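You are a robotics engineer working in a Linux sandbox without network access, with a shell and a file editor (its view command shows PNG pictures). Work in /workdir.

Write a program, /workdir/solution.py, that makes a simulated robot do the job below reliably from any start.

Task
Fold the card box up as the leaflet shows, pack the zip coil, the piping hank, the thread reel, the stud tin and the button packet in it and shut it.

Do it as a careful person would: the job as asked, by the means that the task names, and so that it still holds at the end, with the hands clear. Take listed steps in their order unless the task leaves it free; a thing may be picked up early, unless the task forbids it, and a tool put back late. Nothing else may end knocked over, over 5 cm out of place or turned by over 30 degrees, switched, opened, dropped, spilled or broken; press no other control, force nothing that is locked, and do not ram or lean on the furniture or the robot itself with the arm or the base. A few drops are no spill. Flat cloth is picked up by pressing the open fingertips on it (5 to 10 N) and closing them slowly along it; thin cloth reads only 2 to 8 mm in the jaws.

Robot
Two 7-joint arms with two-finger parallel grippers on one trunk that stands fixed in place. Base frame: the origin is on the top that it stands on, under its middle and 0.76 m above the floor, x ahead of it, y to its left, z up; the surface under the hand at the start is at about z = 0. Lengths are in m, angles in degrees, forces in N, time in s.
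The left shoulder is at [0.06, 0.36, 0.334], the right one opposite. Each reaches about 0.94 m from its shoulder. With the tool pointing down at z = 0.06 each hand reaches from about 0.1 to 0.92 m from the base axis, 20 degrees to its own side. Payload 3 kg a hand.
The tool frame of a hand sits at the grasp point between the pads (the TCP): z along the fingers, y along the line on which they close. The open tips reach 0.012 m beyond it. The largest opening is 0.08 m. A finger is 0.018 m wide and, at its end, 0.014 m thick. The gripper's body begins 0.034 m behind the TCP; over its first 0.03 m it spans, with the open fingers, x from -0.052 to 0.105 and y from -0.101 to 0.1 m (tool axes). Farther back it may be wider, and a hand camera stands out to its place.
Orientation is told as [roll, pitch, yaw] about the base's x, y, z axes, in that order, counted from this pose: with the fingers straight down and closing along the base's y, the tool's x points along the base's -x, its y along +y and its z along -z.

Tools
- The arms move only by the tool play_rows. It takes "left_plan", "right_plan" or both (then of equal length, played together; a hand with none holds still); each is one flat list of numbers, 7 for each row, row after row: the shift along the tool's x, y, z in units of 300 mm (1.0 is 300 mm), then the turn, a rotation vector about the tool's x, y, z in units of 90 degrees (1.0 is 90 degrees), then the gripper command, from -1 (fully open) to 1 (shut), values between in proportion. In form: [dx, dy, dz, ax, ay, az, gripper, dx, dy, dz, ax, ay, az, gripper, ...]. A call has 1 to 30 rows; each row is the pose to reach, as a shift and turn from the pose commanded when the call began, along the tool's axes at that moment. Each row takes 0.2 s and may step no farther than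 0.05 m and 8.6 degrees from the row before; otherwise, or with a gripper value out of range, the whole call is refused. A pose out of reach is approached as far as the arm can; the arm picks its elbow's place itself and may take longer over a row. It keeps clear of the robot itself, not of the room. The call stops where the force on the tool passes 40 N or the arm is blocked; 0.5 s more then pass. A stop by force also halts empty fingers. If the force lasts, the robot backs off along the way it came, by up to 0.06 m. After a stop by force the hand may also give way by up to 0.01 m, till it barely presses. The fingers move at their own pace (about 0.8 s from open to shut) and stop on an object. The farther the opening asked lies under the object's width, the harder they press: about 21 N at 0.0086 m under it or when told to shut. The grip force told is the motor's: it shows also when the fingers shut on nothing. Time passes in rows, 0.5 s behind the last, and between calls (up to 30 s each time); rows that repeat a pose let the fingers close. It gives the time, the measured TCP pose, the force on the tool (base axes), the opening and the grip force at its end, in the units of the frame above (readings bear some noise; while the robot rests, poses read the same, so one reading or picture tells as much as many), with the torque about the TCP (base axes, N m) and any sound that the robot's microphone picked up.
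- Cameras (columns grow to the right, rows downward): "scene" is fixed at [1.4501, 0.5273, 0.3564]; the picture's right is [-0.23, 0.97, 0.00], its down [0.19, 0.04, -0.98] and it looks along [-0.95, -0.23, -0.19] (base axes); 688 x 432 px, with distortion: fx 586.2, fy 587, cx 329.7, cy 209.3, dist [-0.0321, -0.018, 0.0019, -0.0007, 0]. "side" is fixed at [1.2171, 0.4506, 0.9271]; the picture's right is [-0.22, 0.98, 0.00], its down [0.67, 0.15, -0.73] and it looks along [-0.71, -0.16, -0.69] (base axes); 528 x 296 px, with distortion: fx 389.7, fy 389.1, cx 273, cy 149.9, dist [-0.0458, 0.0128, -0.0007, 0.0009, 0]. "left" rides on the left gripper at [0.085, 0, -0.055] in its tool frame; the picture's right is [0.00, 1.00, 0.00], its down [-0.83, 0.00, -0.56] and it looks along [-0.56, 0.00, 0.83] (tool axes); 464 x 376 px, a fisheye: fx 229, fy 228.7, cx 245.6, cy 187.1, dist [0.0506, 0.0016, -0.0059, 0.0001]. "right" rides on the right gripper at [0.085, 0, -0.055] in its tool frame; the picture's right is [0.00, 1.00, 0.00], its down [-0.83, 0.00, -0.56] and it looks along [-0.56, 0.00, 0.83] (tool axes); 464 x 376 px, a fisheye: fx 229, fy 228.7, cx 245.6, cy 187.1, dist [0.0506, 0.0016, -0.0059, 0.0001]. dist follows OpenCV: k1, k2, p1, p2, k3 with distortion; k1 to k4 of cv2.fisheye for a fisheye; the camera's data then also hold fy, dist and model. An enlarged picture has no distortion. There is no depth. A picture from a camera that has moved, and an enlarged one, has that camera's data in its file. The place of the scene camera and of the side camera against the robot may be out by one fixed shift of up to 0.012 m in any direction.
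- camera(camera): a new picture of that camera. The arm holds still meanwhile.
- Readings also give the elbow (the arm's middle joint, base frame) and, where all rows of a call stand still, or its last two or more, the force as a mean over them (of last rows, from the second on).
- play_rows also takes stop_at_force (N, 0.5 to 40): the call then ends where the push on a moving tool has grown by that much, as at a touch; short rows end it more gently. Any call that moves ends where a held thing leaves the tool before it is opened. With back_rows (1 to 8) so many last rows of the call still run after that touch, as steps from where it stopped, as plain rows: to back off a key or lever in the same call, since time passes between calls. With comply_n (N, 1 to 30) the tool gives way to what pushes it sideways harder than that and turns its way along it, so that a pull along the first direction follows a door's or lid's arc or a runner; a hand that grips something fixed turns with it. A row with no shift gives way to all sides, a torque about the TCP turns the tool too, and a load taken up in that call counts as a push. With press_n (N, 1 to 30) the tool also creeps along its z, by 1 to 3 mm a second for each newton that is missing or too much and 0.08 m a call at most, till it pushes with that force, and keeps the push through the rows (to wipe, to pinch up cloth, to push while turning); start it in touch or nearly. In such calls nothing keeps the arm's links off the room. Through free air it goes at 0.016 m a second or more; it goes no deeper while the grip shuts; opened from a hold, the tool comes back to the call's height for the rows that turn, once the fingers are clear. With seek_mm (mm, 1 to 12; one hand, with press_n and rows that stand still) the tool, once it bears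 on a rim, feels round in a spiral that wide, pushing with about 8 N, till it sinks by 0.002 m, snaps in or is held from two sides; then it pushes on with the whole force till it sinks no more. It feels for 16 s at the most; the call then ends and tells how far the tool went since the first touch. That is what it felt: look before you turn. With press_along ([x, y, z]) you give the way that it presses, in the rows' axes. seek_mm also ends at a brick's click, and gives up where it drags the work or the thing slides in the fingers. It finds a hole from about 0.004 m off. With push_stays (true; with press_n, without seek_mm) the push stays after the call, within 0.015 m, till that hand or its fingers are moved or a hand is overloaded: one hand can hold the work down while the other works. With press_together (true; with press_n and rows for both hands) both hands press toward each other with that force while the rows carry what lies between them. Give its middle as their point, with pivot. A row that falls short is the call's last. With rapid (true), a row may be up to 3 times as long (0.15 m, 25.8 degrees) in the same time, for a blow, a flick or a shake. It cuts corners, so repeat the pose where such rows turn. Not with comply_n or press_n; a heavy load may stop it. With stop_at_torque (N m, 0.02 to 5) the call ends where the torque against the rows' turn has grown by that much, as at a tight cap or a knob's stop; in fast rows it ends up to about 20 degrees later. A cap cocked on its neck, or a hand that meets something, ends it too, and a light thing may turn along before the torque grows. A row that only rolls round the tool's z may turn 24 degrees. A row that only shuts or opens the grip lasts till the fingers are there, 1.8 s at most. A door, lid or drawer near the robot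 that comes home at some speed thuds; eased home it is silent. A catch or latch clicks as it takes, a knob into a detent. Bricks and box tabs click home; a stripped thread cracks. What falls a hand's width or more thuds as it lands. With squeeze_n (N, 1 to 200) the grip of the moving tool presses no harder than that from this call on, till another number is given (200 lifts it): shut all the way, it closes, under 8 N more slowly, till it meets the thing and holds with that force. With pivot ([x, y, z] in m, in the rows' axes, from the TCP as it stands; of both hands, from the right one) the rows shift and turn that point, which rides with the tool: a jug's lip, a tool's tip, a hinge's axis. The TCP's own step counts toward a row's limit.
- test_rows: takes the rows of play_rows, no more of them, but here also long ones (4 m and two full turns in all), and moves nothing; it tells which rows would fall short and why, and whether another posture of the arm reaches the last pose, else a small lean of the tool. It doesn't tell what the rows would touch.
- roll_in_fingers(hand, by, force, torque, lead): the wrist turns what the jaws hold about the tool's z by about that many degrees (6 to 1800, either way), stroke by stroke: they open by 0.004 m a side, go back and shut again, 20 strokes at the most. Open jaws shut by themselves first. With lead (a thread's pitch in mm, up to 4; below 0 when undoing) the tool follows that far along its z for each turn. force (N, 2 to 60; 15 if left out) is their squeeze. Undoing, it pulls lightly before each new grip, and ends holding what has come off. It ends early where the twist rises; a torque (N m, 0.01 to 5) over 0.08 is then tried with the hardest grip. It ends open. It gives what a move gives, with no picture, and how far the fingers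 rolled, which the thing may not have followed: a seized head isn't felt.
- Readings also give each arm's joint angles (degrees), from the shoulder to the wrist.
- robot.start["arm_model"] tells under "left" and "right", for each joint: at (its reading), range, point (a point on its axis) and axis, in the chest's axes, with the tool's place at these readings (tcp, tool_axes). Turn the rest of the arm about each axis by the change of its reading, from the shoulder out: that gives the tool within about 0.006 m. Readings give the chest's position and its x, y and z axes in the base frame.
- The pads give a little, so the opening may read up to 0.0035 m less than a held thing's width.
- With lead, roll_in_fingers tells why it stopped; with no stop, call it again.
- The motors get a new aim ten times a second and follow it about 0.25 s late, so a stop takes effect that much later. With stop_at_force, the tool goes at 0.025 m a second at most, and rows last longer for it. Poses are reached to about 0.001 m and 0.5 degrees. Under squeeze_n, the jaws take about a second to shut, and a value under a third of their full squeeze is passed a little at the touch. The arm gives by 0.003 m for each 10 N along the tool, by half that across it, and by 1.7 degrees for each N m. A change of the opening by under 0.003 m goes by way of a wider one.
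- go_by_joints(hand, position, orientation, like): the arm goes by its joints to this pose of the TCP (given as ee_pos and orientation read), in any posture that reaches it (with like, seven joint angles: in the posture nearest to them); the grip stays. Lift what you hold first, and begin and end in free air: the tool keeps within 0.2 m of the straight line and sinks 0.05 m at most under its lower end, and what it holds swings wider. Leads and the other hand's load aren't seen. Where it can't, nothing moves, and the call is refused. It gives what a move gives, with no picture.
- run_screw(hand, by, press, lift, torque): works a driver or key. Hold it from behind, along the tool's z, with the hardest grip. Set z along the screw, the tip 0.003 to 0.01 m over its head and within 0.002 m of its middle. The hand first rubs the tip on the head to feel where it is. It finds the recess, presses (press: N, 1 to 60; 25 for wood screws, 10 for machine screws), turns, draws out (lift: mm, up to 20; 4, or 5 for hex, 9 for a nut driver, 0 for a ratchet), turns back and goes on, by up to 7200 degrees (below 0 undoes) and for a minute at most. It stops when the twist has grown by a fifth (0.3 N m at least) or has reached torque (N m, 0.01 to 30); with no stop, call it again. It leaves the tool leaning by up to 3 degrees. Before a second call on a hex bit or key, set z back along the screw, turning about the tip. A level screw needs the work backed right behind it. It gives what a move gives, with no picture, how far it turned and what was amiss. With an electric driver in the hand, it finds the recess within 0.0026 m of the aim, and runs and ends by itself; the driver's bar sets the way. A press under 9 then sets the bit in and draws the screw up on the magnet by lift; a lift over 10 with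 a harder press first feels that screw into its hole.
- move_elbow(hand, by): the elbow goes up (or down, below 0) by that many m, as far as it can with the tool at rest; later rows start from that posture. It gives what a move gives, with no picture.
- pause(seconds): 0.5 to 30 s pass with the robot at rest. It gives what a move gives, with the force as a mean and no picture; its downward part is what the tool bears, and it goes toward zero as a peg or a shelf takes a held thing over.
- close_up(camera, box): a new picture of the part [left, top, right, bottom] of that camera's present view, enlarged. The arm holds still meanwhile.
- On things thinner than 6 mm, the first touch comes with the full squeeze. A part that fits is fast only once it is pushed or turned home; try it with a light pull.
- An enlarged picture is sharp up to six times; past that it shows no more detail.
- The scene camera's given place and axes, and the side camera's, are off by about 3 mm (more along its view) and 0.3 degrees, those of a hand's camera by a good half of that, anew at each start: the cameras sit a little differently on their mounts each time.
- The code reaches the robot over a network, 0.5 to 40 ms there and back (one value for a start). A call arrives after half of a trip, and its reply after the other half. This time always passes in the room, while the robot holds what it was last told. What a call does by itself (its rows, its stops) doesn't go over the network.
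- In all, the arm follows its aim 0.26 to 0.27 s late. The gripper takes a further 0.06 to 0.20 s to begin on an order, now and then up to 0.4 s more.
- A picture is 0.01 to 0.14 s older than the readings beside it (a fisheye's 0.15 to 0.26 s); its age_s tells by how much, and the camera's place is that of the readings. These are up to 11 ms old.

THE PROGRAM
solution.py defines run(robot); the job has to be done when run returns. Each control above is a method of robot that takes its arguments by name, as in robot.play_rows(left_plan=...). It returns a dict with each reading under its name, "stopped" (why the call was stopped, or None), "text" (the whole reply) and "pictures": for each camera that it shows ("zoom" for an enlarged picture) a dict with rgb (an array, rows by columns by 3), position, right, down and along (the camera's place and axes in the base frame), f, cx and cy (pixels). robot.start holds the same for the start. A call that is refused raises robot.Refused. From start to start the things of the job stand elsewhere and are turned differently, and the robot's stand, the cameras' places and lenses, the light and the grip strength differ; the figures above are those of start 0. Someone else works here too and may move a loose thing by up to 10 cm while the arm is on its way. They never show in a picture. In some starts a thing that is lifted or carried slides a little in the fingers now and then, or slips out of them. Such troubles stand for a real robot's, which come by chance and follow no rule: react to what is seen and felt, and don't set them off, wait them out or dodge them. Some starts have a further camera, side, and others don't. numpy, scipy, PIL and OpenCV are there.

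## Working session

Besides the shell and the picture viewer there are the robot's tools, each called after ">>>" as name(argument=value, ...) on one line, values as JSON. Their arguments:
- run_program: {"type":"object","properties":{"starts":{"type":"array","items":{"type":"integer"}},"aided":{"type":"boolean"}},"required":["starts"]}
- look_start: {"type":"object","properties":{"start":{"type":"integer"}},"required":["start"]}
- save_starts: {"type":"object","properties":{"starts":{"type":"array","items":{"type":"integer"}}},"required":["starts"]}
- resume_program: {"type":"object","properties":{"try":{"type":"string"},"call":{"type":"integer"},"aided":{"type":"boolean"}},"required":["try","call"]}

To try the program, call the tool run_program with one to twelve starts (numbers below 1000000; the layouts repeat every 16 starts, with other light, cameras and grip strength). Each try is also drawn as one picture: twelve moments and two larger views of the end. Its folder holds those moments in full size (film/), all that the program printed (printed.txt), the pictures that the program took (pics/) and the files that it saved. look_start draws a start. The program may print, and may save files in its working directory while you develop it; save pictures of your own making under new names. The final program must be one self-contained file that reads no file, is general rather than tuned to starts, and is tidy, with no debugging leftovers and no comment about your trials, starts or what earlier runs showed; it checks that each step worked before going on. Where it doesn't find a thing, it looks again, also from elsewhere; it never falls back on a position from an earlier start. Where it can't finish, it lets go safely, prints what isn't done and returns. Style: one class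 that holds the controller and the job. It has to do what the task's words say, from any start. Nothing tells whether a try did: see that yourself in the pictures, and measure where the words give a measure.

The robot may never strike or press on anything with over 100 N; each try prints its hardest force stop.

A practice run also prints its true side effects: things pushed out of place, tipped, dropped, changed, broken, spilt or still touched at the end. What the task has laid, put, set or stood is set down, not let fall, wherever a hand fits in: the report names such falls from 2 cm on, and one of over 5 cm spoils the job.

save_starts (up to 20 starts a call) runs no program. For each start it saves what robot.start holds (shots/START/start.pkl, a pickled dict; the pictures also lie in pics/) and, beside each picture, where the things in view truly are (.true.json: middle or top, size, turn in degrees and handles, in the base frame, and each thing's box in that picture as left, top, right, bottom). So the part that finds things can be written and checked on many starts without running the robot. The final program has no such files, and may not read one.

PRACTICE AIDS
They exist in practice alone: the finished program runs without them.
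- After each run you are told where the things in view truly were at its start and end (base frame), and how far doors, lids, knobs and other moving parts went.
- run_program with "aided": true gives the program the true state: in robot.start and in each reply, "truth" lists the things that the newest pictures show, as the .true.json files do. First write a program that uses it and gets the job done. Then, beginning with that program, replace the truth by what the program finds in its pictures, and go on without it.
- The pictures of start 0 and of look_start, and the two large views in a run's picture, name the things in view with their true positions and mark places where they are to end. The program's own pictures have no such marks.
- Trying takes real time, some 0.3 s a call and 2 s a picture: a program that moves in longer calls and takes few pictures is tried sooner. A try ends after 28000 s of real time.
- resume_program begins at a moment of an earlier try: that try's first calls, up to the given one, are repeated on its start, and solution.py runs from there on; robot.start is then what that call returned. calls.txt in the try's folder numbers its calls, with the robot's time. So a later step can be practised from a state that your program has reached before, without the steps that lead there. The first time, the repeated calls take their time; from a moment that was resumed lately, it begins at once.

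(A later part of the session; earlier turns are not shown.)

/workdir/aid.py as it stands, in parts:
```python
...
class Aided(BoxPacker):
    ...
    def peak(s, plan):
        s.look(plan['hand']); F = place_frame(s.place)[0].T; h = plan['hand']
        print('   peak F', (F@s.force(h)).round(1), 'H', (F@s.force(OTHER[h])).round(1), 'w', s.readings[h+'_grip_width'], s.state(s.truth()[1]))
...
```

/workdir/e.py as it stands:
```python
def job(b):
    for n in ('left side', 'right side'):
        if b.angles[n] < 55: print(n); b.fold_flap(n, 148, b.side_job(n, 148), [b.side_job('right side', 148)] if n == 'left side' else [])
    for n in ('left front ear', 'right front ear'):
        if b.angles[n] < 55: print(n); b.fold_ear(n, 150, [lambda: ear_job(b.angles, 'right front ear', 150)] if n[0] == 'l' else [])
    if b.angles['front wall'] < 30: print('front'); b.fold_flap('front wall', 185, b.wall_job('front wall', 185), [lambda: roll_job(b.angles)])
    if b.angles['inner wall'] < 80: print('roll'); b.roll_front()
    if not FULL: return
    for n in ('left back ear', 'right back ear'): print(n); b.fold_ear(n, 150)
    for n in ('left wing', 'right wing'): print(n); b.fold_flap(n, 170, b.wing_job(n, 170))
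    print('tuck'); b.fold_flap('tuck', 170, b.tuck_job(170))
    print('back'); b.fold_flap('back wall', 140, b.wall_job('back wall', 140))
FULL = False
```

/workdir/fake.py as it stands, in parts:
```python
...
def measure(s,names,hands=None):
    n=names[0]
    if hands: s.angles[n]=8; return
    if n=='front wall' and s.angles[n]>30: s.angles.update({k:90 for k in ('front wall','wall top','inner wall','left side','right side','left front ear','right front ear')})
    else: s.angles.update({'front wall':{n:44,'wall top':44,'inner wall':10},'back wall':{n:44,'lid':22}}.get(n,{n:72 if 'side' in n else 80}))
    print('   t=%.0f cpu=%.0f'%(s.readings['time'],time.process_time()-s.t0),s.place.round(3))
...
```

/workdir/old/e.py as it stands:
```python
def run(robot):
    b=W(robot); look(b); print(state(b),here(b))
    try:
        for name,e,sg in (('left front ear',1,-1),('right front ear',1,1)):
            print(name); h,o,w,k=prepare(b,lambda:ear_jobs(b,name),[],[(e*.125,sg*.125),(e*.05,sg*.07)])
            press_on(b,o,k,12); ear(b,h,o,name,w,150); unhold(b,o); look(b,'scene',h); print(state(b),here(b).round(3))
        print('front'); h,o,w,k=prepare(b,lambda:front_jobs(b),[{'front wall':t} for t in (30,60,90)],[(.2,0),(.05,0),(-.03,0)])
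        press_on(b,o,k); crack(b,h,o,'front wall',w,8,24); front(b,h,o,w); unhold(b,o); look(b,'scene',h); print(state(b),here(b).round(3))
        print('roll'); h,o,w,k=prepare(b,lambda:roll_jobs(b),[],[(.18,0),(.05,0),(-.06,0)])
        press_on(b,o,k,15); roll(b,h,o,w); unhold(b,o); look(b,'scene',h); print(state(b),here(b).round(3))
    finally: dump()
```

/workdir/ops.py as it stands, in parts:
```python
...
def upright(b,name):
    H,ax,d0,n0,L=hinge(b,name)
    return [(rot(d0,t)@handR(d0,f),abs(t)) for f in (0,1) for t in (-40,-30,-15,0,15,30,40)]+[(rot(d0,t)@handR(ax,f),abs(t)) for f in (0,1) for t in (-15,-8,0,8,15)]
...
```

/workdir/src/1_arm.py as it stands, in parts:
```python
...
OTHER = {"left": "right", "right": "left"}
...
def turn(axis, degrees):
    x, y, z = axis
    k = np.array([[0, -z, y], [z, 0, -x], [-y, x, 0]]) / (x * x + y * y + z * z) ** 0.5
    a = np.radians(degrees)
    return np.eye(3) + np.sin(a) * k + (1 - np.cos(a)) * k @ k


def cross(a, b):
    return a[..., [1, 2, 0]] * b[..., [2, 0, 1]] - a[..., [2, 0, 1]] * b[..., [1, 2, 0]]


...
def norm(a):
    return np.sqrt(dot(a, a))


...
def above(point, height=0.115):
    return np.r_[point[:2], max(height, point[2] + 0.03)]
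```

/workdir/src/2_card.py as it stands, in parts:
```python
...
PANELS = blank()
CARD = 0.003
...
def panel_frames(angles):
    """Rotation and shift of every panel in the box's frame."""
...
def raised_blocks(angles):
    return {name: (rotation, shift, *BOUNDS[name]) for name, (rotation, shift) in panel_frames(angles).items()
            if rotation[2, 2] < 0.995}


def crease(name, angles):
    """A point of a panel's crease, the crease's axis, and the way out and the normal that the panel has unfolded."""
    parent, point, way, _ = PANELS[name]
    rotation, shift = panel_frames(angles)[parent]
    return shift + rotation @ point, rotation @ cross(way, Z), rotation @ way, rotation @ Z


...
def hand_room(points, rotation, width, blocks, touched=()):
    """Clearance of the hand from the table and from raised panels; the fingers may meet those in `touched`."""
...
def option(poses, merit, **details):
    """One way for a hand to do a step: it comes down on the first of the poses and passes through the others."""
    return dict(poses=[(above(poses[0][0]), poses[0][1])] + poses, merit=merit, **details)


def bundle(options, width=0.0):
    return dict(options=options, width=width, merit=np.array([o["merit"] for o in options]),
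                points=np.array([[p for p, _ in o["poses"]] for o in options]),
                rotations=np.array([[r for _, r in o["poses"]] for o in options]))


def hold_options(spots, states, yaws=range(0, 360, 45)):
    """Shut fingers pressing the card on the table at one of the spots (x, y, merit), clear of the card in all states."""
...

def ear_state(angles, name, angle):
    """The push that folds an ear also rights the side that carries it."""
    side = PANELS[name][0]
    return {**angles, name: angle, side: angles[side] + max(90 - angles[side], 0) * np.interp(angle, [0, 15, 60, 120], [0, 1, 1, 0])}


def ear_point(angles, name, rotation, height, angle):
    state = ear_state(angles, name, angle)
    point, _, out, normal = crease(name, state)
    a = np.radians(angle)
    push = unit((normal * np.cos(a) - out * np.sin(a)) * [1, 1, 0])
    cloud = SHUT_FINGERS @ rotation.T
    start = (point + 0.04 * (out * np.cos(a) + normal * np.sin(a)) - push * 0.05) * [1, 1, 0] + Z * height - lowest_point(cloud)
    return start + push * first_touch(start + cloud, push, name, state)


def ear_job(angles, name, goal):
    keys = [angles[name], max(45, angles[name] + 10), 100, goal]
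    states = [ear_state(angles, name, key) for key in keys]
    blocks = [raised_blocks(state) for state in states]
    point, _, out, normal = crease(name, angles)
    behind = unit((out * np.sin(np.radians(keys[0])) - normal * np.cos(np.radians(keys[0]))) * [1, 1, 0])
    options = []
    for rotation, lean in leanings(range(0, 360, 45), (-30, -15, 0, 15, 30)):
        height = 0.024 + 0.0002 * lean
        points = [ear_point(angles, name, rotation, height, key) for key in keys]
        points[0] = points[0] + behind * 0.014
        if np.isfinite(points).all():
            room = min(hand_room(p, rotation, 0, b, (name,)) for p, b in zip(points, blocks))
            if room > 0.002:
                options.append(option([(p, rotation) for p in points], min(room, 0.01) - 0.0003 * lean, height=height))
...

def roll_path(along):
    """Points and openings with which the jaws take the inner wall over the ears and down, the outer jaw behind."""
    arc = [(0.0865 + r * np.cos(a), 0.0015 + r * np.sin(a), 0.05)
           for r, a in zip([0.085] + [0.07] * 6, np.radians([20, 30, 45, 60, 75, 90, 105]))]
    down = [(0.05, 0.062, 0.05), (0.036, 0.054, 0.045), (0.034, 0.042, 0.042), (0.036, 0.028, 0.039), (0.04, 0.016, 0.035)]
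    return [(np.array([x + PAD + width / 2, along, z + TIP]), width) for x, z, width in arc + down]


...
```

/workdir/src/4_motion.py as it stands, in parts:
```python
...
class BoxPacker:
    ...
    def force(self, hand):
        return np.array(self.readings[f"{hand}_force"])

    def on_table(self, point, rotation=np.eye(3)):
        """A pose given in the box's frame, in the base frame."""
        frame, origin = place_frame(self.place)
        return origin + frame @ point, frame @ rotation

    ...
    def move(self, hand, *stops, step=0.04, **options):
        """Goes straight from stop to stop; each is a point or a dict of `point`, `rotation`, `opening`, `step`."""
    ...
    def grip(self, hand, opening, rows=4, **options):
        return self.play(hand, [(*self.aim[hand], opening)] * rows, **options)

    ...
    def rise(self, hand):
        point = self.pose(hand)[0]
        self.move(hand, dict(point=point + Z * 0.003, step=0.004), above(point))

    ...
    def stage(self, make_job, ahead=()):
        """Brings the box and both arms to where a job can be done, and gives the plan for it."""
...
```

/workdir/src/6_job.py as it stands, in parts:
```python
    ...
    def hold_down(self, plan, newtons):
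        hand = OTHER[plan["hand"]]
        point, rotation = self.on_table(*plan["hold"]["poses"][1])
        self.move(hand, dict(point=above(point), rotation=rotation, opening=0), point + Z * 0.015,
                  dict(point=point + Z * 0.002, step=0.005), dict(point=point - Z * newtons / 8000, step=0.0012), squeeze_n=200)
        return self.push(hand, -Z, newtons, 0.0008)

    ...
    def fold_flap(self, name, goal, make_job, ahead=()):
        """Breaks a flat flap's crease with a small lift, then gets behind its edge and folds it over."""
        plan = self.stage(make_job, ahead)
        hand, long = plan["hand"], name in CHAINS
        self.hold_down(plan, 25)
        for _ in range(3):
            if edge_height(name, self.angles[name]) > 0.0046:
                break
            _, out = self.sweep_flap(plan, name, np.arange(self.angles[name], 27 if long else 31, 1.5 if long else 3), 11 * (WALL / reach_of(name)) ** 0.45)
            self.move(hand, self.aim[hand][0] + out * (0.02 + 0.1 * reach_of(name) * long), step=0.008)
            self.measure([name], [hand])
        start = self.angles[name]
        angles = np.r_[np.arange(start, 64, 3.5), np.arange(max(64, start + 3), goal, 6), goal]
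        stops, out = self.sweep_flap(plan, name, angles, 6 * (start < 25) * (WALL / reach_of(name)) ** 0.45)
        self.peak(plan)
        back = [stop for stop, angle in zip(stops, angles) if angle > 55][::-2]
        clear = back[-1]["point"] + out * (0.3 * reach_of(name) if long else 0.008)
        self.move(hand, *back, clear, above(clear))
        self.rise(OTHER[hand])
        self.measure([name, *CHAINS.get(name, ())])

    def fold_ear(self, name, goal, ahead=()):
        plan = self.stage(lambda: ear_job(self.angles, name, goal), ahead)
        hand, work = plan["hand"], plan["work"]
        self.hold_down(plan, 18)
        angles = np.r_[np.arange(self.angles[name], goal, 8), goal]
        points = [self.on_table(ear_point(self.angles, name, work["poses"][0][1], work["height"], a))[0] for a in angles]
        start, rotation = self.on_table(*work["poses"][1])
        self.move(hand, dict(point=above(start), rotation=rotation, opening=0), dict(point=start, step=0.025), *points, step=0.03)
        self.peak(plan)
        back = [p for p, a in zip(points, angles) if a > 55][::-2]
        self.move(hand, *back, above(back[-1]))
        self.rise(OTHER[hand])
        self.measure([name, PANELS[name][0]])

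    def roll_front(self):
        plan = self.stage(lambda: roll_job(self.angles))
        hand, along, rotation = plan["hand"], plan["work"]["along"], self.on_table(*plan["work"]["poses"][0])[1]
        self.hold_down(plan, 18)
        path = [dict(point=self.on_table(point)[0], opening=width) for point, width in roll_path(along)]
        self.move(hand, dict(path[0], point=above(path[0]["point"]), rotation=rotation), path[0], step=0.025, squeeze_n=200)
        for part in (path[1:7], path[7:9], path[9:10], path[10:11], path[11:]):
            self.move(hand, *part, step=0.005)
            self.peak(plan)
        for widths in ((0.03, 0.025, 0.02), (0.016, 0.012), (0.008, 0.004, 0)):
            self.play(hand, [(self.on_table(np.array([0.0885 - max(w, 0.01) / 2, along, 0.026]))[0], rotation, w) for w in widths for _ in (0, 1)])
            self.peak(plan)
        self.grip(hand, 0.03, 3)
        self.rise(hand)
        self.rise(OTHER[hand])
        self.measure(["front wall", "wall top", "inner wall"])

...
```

View /workdir/w/m.png

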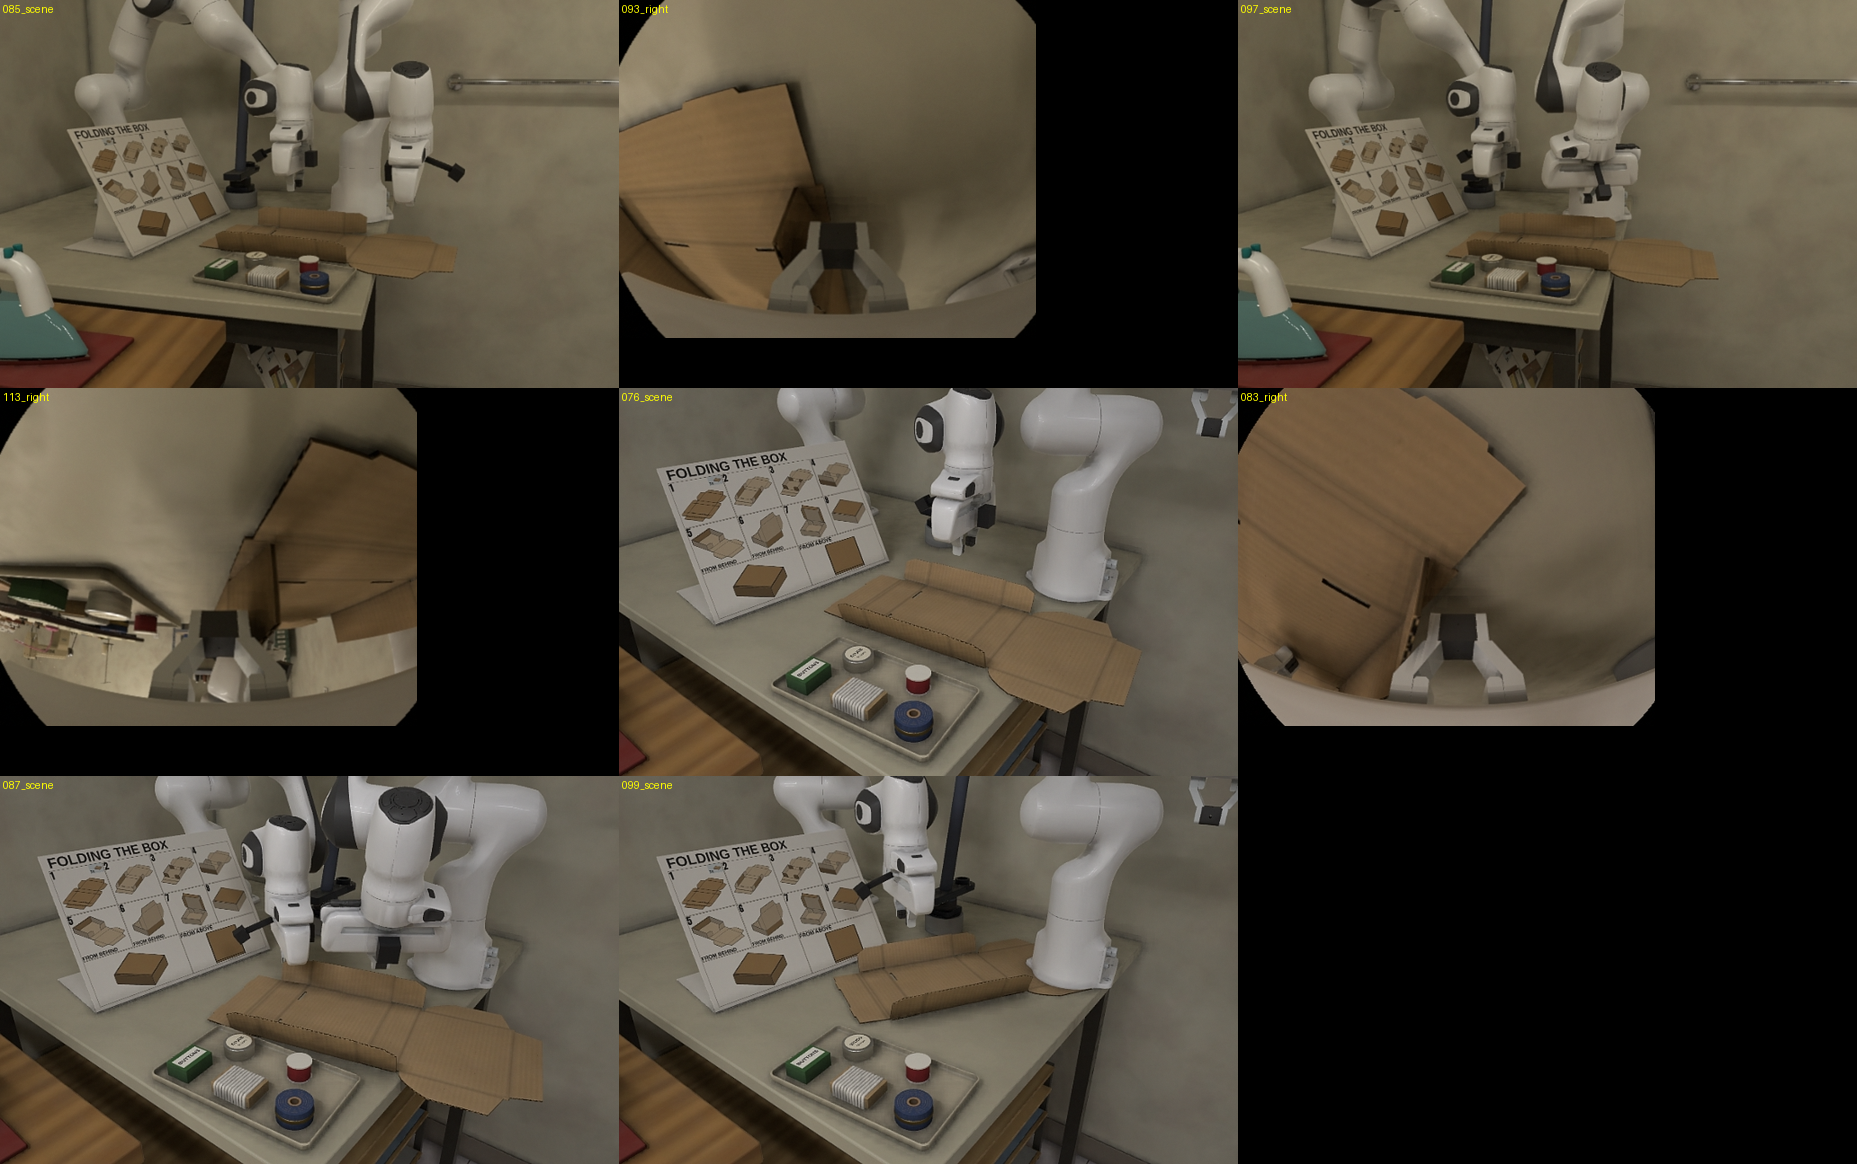

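```bash
cd /workdir && python3 - <<'E'
s=open('src/2_card.py').read()
a=s.index('def ear_state'); b=s.index('def roll_path')
s=s[:a]+'''def ear_state(angles, name, angle):
    return {**angles, name: angle, PANELS[name][0]: 85}


def ear_pose(angles, name, style, angle):
    """The pose of the hand that pinches an ear by its top edge and so also holds its side nearly upright."""
    side, point, way, _ = PANELS[name]
    (rotation, shift), up = panel_frames(ear_state(angles, name, angle))[name], PANELS[side][2]
    axes = np.stack([cross(style["flip"] * Z, -up), style["flip"] * Z, -up], 1) @ turn(Y, style["lean"])
    return shift + rotation @ (point + 0.044 * way + 0.017 * up), rotation @ axes


def ear_job(angles, name, goal):
    keys = np.linspace(angles[name], goal, 5)
    states = [ear_state(angles, name, key) for key in keys]
    blocks = [raised_blocks(state) for state in states]
    options = []
    for flip, lean in itertools.product((1, -1), (-14, 0, 14)):
        style = dict(flip=flip, lean=lean)
        poses = [ear_pose(angles, name, style, key) for key in keys]
        if min(hand_room(*pose, CARD, b, (name, PANELS[name][0])) for pose, b in zip(poses, blocks)) > 0.002:
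            options.append(option(poses, -0.0005 * abs(lean), style=style))
    hinge = crease(name, angles)[0][:2]
    flat = [x for x, panel in ((-0.22, "lid"), (-0.17, "lid"), (-0.115, "back wall"), (-0.05, "floor"), (0, "floor"), (0.05, "floor"),
                               (0.115, "front wall"), (0.17, "inner wall")) if panel not in blocks[0]]
    spots = [(x, y, 0) for x in flat for y in (-0.07, 0, 0.07) if 0.16 < norm(hinge - (x, y)) < 0.32]
    return dict(pairs=[(bundle(options, 0.05), hold_options(spots, states[::4], range(0, 360, 60)))], states=states[::2])


'''+s[b:]
open('src/2_card.py','w').write(s)
s=open('src/6_job.py').read()
a=s.index('    def fold_ear'); b=s.index('    def roll_front')
s=s[:a]+'''    def fold_ear(self, name, goal, ahead=()):
        plan = self.stage(lambda: ear_job(self.angles, name, goal), ahead)
        hand, style = plan["hand"], plan["work"]["style"]
        self.hold_down(plan, 12)
        angles = np.r_[np.linspace(self.angles[name], goal, 22), np.linspace(goal, 92, 9)]
        stops = [dict(zip(("point", "rotation"), self.on_table(*ear_pose(self.angles, name, style, a)))) for a in angles]
        self.move(hand, dict(stops[0], point=above(stops[0]["point"]), opening=0.06), stops[0], step=0.025, squeeze_n=200)
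        self.grip(hand, 0, 5)
        print('   pinch', self.readings[f"{hand}_grip_width"], self.force(hand))
        self.move(hand, *stops[1:23])
        self.peak(plan)
        self.move(hand, *stops[23:])
        self.grip(hand, 0.03, 3)
        self.rise(hand)
        self.rise(OTHER[hand])
        self.measure([name, PANELS[name][0]])

'''+s[b:]
s=s.replace('27 if long else 31, 1.5 if long else 3','40 if long else 31, 2 if long else 3')
open('src/6_job.py','w').write(s)
E
cat mk.sh fake.py; export OMP_NUM_THREADS=1 OPENBLAS_NUM_THREADS=1; ./mk.sh e.py; (timeout 500 python3 fake.py 0 > w/f0.txt 2>&1 &  timeout 500 python3 fake.py 9 > w/f9.txt 2>&1; wait); grep -v "peak\|t=" w/f0.txt | cut -c1-170 | head -60;  grep -v "peak\|t=" w/f9.txt | cut -c1-170 | head -60
```

```text
#!/bin/sh
cat src/[1-8]*.py aid.py "$1" > solution.py
"""python3 fake.py N : dry-runs solution.py (kinematics only)"""
import pickle,json,glob,sys,time,numpy as np
import solution as S
from solution import Rotation as Rot
def o2R(o): return Rot.from_euler('xyz',o,degrees=True).as_matrix()@S.DOWN
class Fake:
    class Refused(Exception): pass
    def __init__(s,i):
        s.start=pickle.load(open(f'shots/{i}/start.pkl','rb')); T={}
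        for f in glob.glob(f'shots/{i}/pics/*.true.json'):
            for t in json.load(open(f))['things']: T[t['name']]=t
        s.start['truth']=list(T.values()); s.st={k:v for k,v in s.start.items() if k!='truth'}; s.st['stopped']=None; s.st['text']=''; s.n=0
    def go_by_joints(s,hand,position,orientation,like=None):
        s.st['time']+=1.2+np.abs(np.array(like)-s.st[hand+'_joint angles']).max()/45
        s.st.update({hand+'_ee_pos':position,hand+'_orientation':orientation,hand+'_joint angles':like}); return dict(s.st)
    def play_rows(s,**k):
        for h in S.HANDS:
            if h+'_plan' not in k: continue
            rows=np.array(k[h+'_plan']).reshape(-1,7); assert 0<len(rows)<=30 and np.isfinite(rows).all() and np.abs(rows[:,6]).max()<=1
            d=np.diff(np.vstack([np.zeros(7),rows]),axis=0); assert np.linalg.norm(d[:,:3],axis=1).max()*.3<=.05 and np.linalg.norm(d[:,3:6],axis=1).max()*90<=8.6,'step too long'
            p=np.array(s.st[h+'_ee_pos']); R=o2R(s.st[h+'_orientation']); q=np.radians(S.SIGNS[h]*s.st[h+'_joint angles']+S.OFFSETS)[None]
            for r in rows[(len(rows)-1)%3::3]:
                P=p+R@r[:3]*.3; Q=R@Rot.from_rotvec(r[3:6]*np.pi/2).as_matrix(); q,e=S.follow(h,q,P[None],Q[None])
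            if e>.002 or (q<S.LIMITS[h][0]).any() or (q>S.LIMITS[h][1]).any(): print('FAKE out of reach',h,e,np.degrees(q).round())
            w=(1-rows[-1,6])*.04; w=.074 if abs(w-.066)<1e-6 else max(w,.003)
            s.st.update({h+'_ee_pos':P.tolist(),h+'_orientation':Rot.from_matrix(Q@S.DOWN).as_euler('xyz',degrees=True).tolist(),h+'_joint angles':S.SIGNS[h]*(np.degrees(q[0])-S.OFFSETS),h+'_grip_width':w})
        s.st['time']+=len(rows)*.2+.5; return dict(s.st)
    def camera(s,**k): return dict(s.st)
    close_up=pause=camera
A=S.Aided; up=A.update
def update(s):
    if s.place is None: up(s)
A.update=update; A.peak=lambda s,p:None; A.push=lambda s,*a:True
def measure(s,names,hands=None):
    n=names[0]
    if hands: s.angles[n]=8; return
    if n=='front wall' and s.angles[n]>30: s.angles.update({k:90 for k in ('front wall','wall top','inner wall','left side','right side','left front ear','right front ear')})
    else: s.angles.update({'front wall':{n:44,'wall top':44,'inner wall':10},'back wall':{n:44,'lid':22}}.get(n,{n:72 if 'side' in n else 80}))
    print('   t=%.0f cpu=%.0f'%(s.readings['time'],time.process_time()-s.t0),s.place.round(3))
A.measure=measure
if __name__=='__main__':
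    S.FULL=True; S.run(Fake(int(sys.argv[1])))
   at [ 0.252  0.255 -3.   ]

left side
  right works, clear 0.012 [ 0.  0. 90.] hold [0.055 0.066 0.018] [ 0. 35. 45.]
right side
  slide [ 0.252  0.255 -3.   ] -> [ 0.27  0.37 -6.  ] cpu=7
   at [ 0.27  0.37 -6.  ]
  left works, clear 0.018 [-15.   0. -90.] hold [ 0.055 -0.062  0.018] [  0. -20.  90.]
left front ear
  slide [ 0.27  0.37 -6.  ] -> [  0.345   0.25  -96.   ] cpu=13
   at [  0.345   0.25  -96.   ]
  right works, clear 0.018 [ -5.   0. 180.] hold [-0.113 -0.004  0.018] [  0. -20. -60.]
   pinch 0.003 [ 0.  -0.2 -0.2]
right front ear
  right works, clear 0.009 [  5.   0. 180.] hold [-0.166 -0.     0.018] [  0. -20.   0.]
   pinch 0.003 [ 0.  -0.2 -0.2]
front
  slide [  0.345   0.25  -96.   ] -> [  0.345   0.295 -96.   ] cpu=19
   at [  0.345   0.295 -96.   ]
  right works, clear 0.013 [ -8.   0. 180.] hold [-0.069 -0.     0.018] [  0. -20.   0.]
roll
  right works, clear 0.018 [ 0.  0. 90.] hold [-0.111 -0.     0.018] [  0. -20.   0.]
left back ear
  slide [  0.345   0.295 -96.   ] -> [  0.345   0.1   -84.   ] cpu=24
  slide [  0.345   0.295 -96.   ] -> [  0.345   0.1   -84.   ] cpu=30
  slide [  0.345   0.295 -96.   ] -> [  0.345   0.1   -84.   ] cpu=36
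  slide [  0.345   0.295 -96.   ] -> [  0.345   0.1   -84.   ] cpu=42
  slide [  0.345   0.295 -96.   ] -> [  0.345   0.1   -84.   ] cpu=48
  slide [  0.345   0.295 -96.   ] -> [  0.345   0.1   -84.   ] cpu=56
  slide [  0.345   0.295 -96.   ] -> [  0.345   0.1   -84.   ] cpu=64
  slide [  0.345   0.295 -96.   ] -> [  0.345   0.1   -84.   ] cpu=73
Traceback (most recent call last):
  File "/workdir/fake.py", line 42, in <module>
    S.FULL=True; S.run(Fake(int(sys.argv[1])))
                 ~~~~~^^^^^^^^^^^^^^^^^^^^^^^^
  File "/workdir/solution.py", line 1052, in run
    try: b.locate_box(); print(b.state()); job(b)
                                           ~~~^^^
  File "/workdir/solution.py", line 1062, in job
    for n in ('left back ear', 'right back ear'): print(n); b.fold_ear(n, 150)
                                                            ~~~~~~~~~~^^^^^^^^
  File "/workdir/solution.py", line 957, in fold_ear
    plan = self.stage(lambda: ear_job(self.angles, name, goal), ahead)
  File "/workdir/solution.py", line 1047, in stage
    p = super().stage(*a); ori = lambda R: Rotation.from_matrix(R@DOWN).as_euler('xyz', degrees=True).round()
  File "/workdir/solution.py", line 905, in stage
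    raise RuntimeError("no place was found at which both hands reach the box")
RuntimeError: no place was found at which both hands reach the box
   at [ 0.23   0.189 -1.   ]

left side
  slide [ 0.23   0.189 -1.   ] -> [  0.255   0.19  -36.   ] cpu=11
   at [  0.255   0.19  -36.   ]
  right works, clear 0.009 [ 0.  0. 90.] hold [0.    0.066 0.018] [ 0. 35. 90.]
right side
  left works, clear 0.010 [  0.   0. -90.] hold [ 0.055 -0.062  0.018] [  0. -20.  90.]
left front ear
  slide [  0.255   0.19  -36.   ] -> [ 0.24   0.145 24.   ] cpu=20
   at [ 0.24   0.145 24.   ]
  right works, clear 0.018 [5. 0. 0.] hold [-0.115  0.07   0.018] [   0.   35. -120.]
   pinch 0.003 [ 0.4 -0.1  0.4]
right front ear
  slide [ 0.24   0.145 24.   ] -> [0.27 0.13 0.  ] cpu=24
   at [0.27 0.13 0.  ]
  left works, clear 0.018 [-5.  0.  0.] hold [-0.113  0.004  0.018] [  0. -20.  60.]
   pinch 0.003 [-0.3  0.9 -0.1]
front
  slide [0.27 0.13 0.  ] -> [ 0.24   0.115 18.   ] cpu=55
   at [ 0.24   0.115 18.   ]
  left works, clear 0.015 [  0.   0. 180.] hold [-0.074  0.     0.015] [0. 0. 0.]
roll
  slide [ 0.24   0.115 18.   ] -> [ 0.33  0.37 60.  ] cpu=64
   at [ 0.33  0.37 60.  ]
  left works, clear 0.018 [  0.   0. -90.] hold [-0.17   0.     0.015] [0. 0. 0.]
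FAKE out of reach left [0.02927172] [[  47.  -11.  -38. -170.  -20.  160.   58.]]
left back ear
  slide [ 0.33  0.37 60.  ] -> [ 0.33  0.37 78.  ] cpu=68
   at [ 0.33  0.37 78.  ]
  right works, clear 0.018 [ -5.   0. 180.] hold [-0.22   0.07   0.018] [  0.  35. 180.]
   pinch 0.003 [ 0.4 -0.1  0.4]
right back ear
  slide [ 0.33  0.37 78.  ] -> [ 1.20e-01  1.00e-01 -1.56e+02] cpu=72
FAKE out of reach left [0.11107197] [[ -36.  -19.  -19. -183.   41.  175.   98.]]
   at [   0.223    0.213 -102.   ]
   at [ 1.20e-01  1.00e-01 -1.56e+02]
  right works, clear 0.013 [  5.   0. 180.] hold [-0.22  -0.07   0.018] [  0.  35. 180.]
   pinch 0.003 [ 0.4 -0.1  0.4]
left wing
  slide [ 1.20e-01  1.00e-01 -1.56e+02] -> [ 0.27  0.37 96.  ] cpu=80
   at [  0.15    0.149 -52.286]
   at [ 0.27  0.37 96.  ]
  left works, clear 0.011 [ 0.  0. 90.] hold [-0.235  0.061  0.018] [  0. -20. -45.]
right wing
  slide [ 0.27  0.37 96.  ] -> [ 0.33  0.37 84.  ] cpu=94
   at [ 0.33  0.37 84.  ]
  right works, clear 0.004 [ -8.   0. -90.] hold [-0.253 -0.06   0.018] [  0. -20.  90.]
tuck
Traceback (most recent call last):
  File "/workdir/fake.py", line 42, in <module>
    S.FULL=True; S.run(Fake(int(sys.argv[1])))
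                 ~~~~~^^^^^^^^^^^^^^^^^^^^^^^^
  File "/workdir/solution.py", line 1052, in run
    try: b.locate_box(); print(b.state()); job(b)
                                           ~~~^^^
  File "/workdir/solution.py", line 1064, in job
    print('tuck'); b.fold_flap('tuck', 170, b.tuck_job(170))
                   ~~~~~~~~~~~^^^^^^^^^^^^^^^^^^^^^^^^^^^^^^
  File "/workdir/solution.py", line 937, in fold_flap
```

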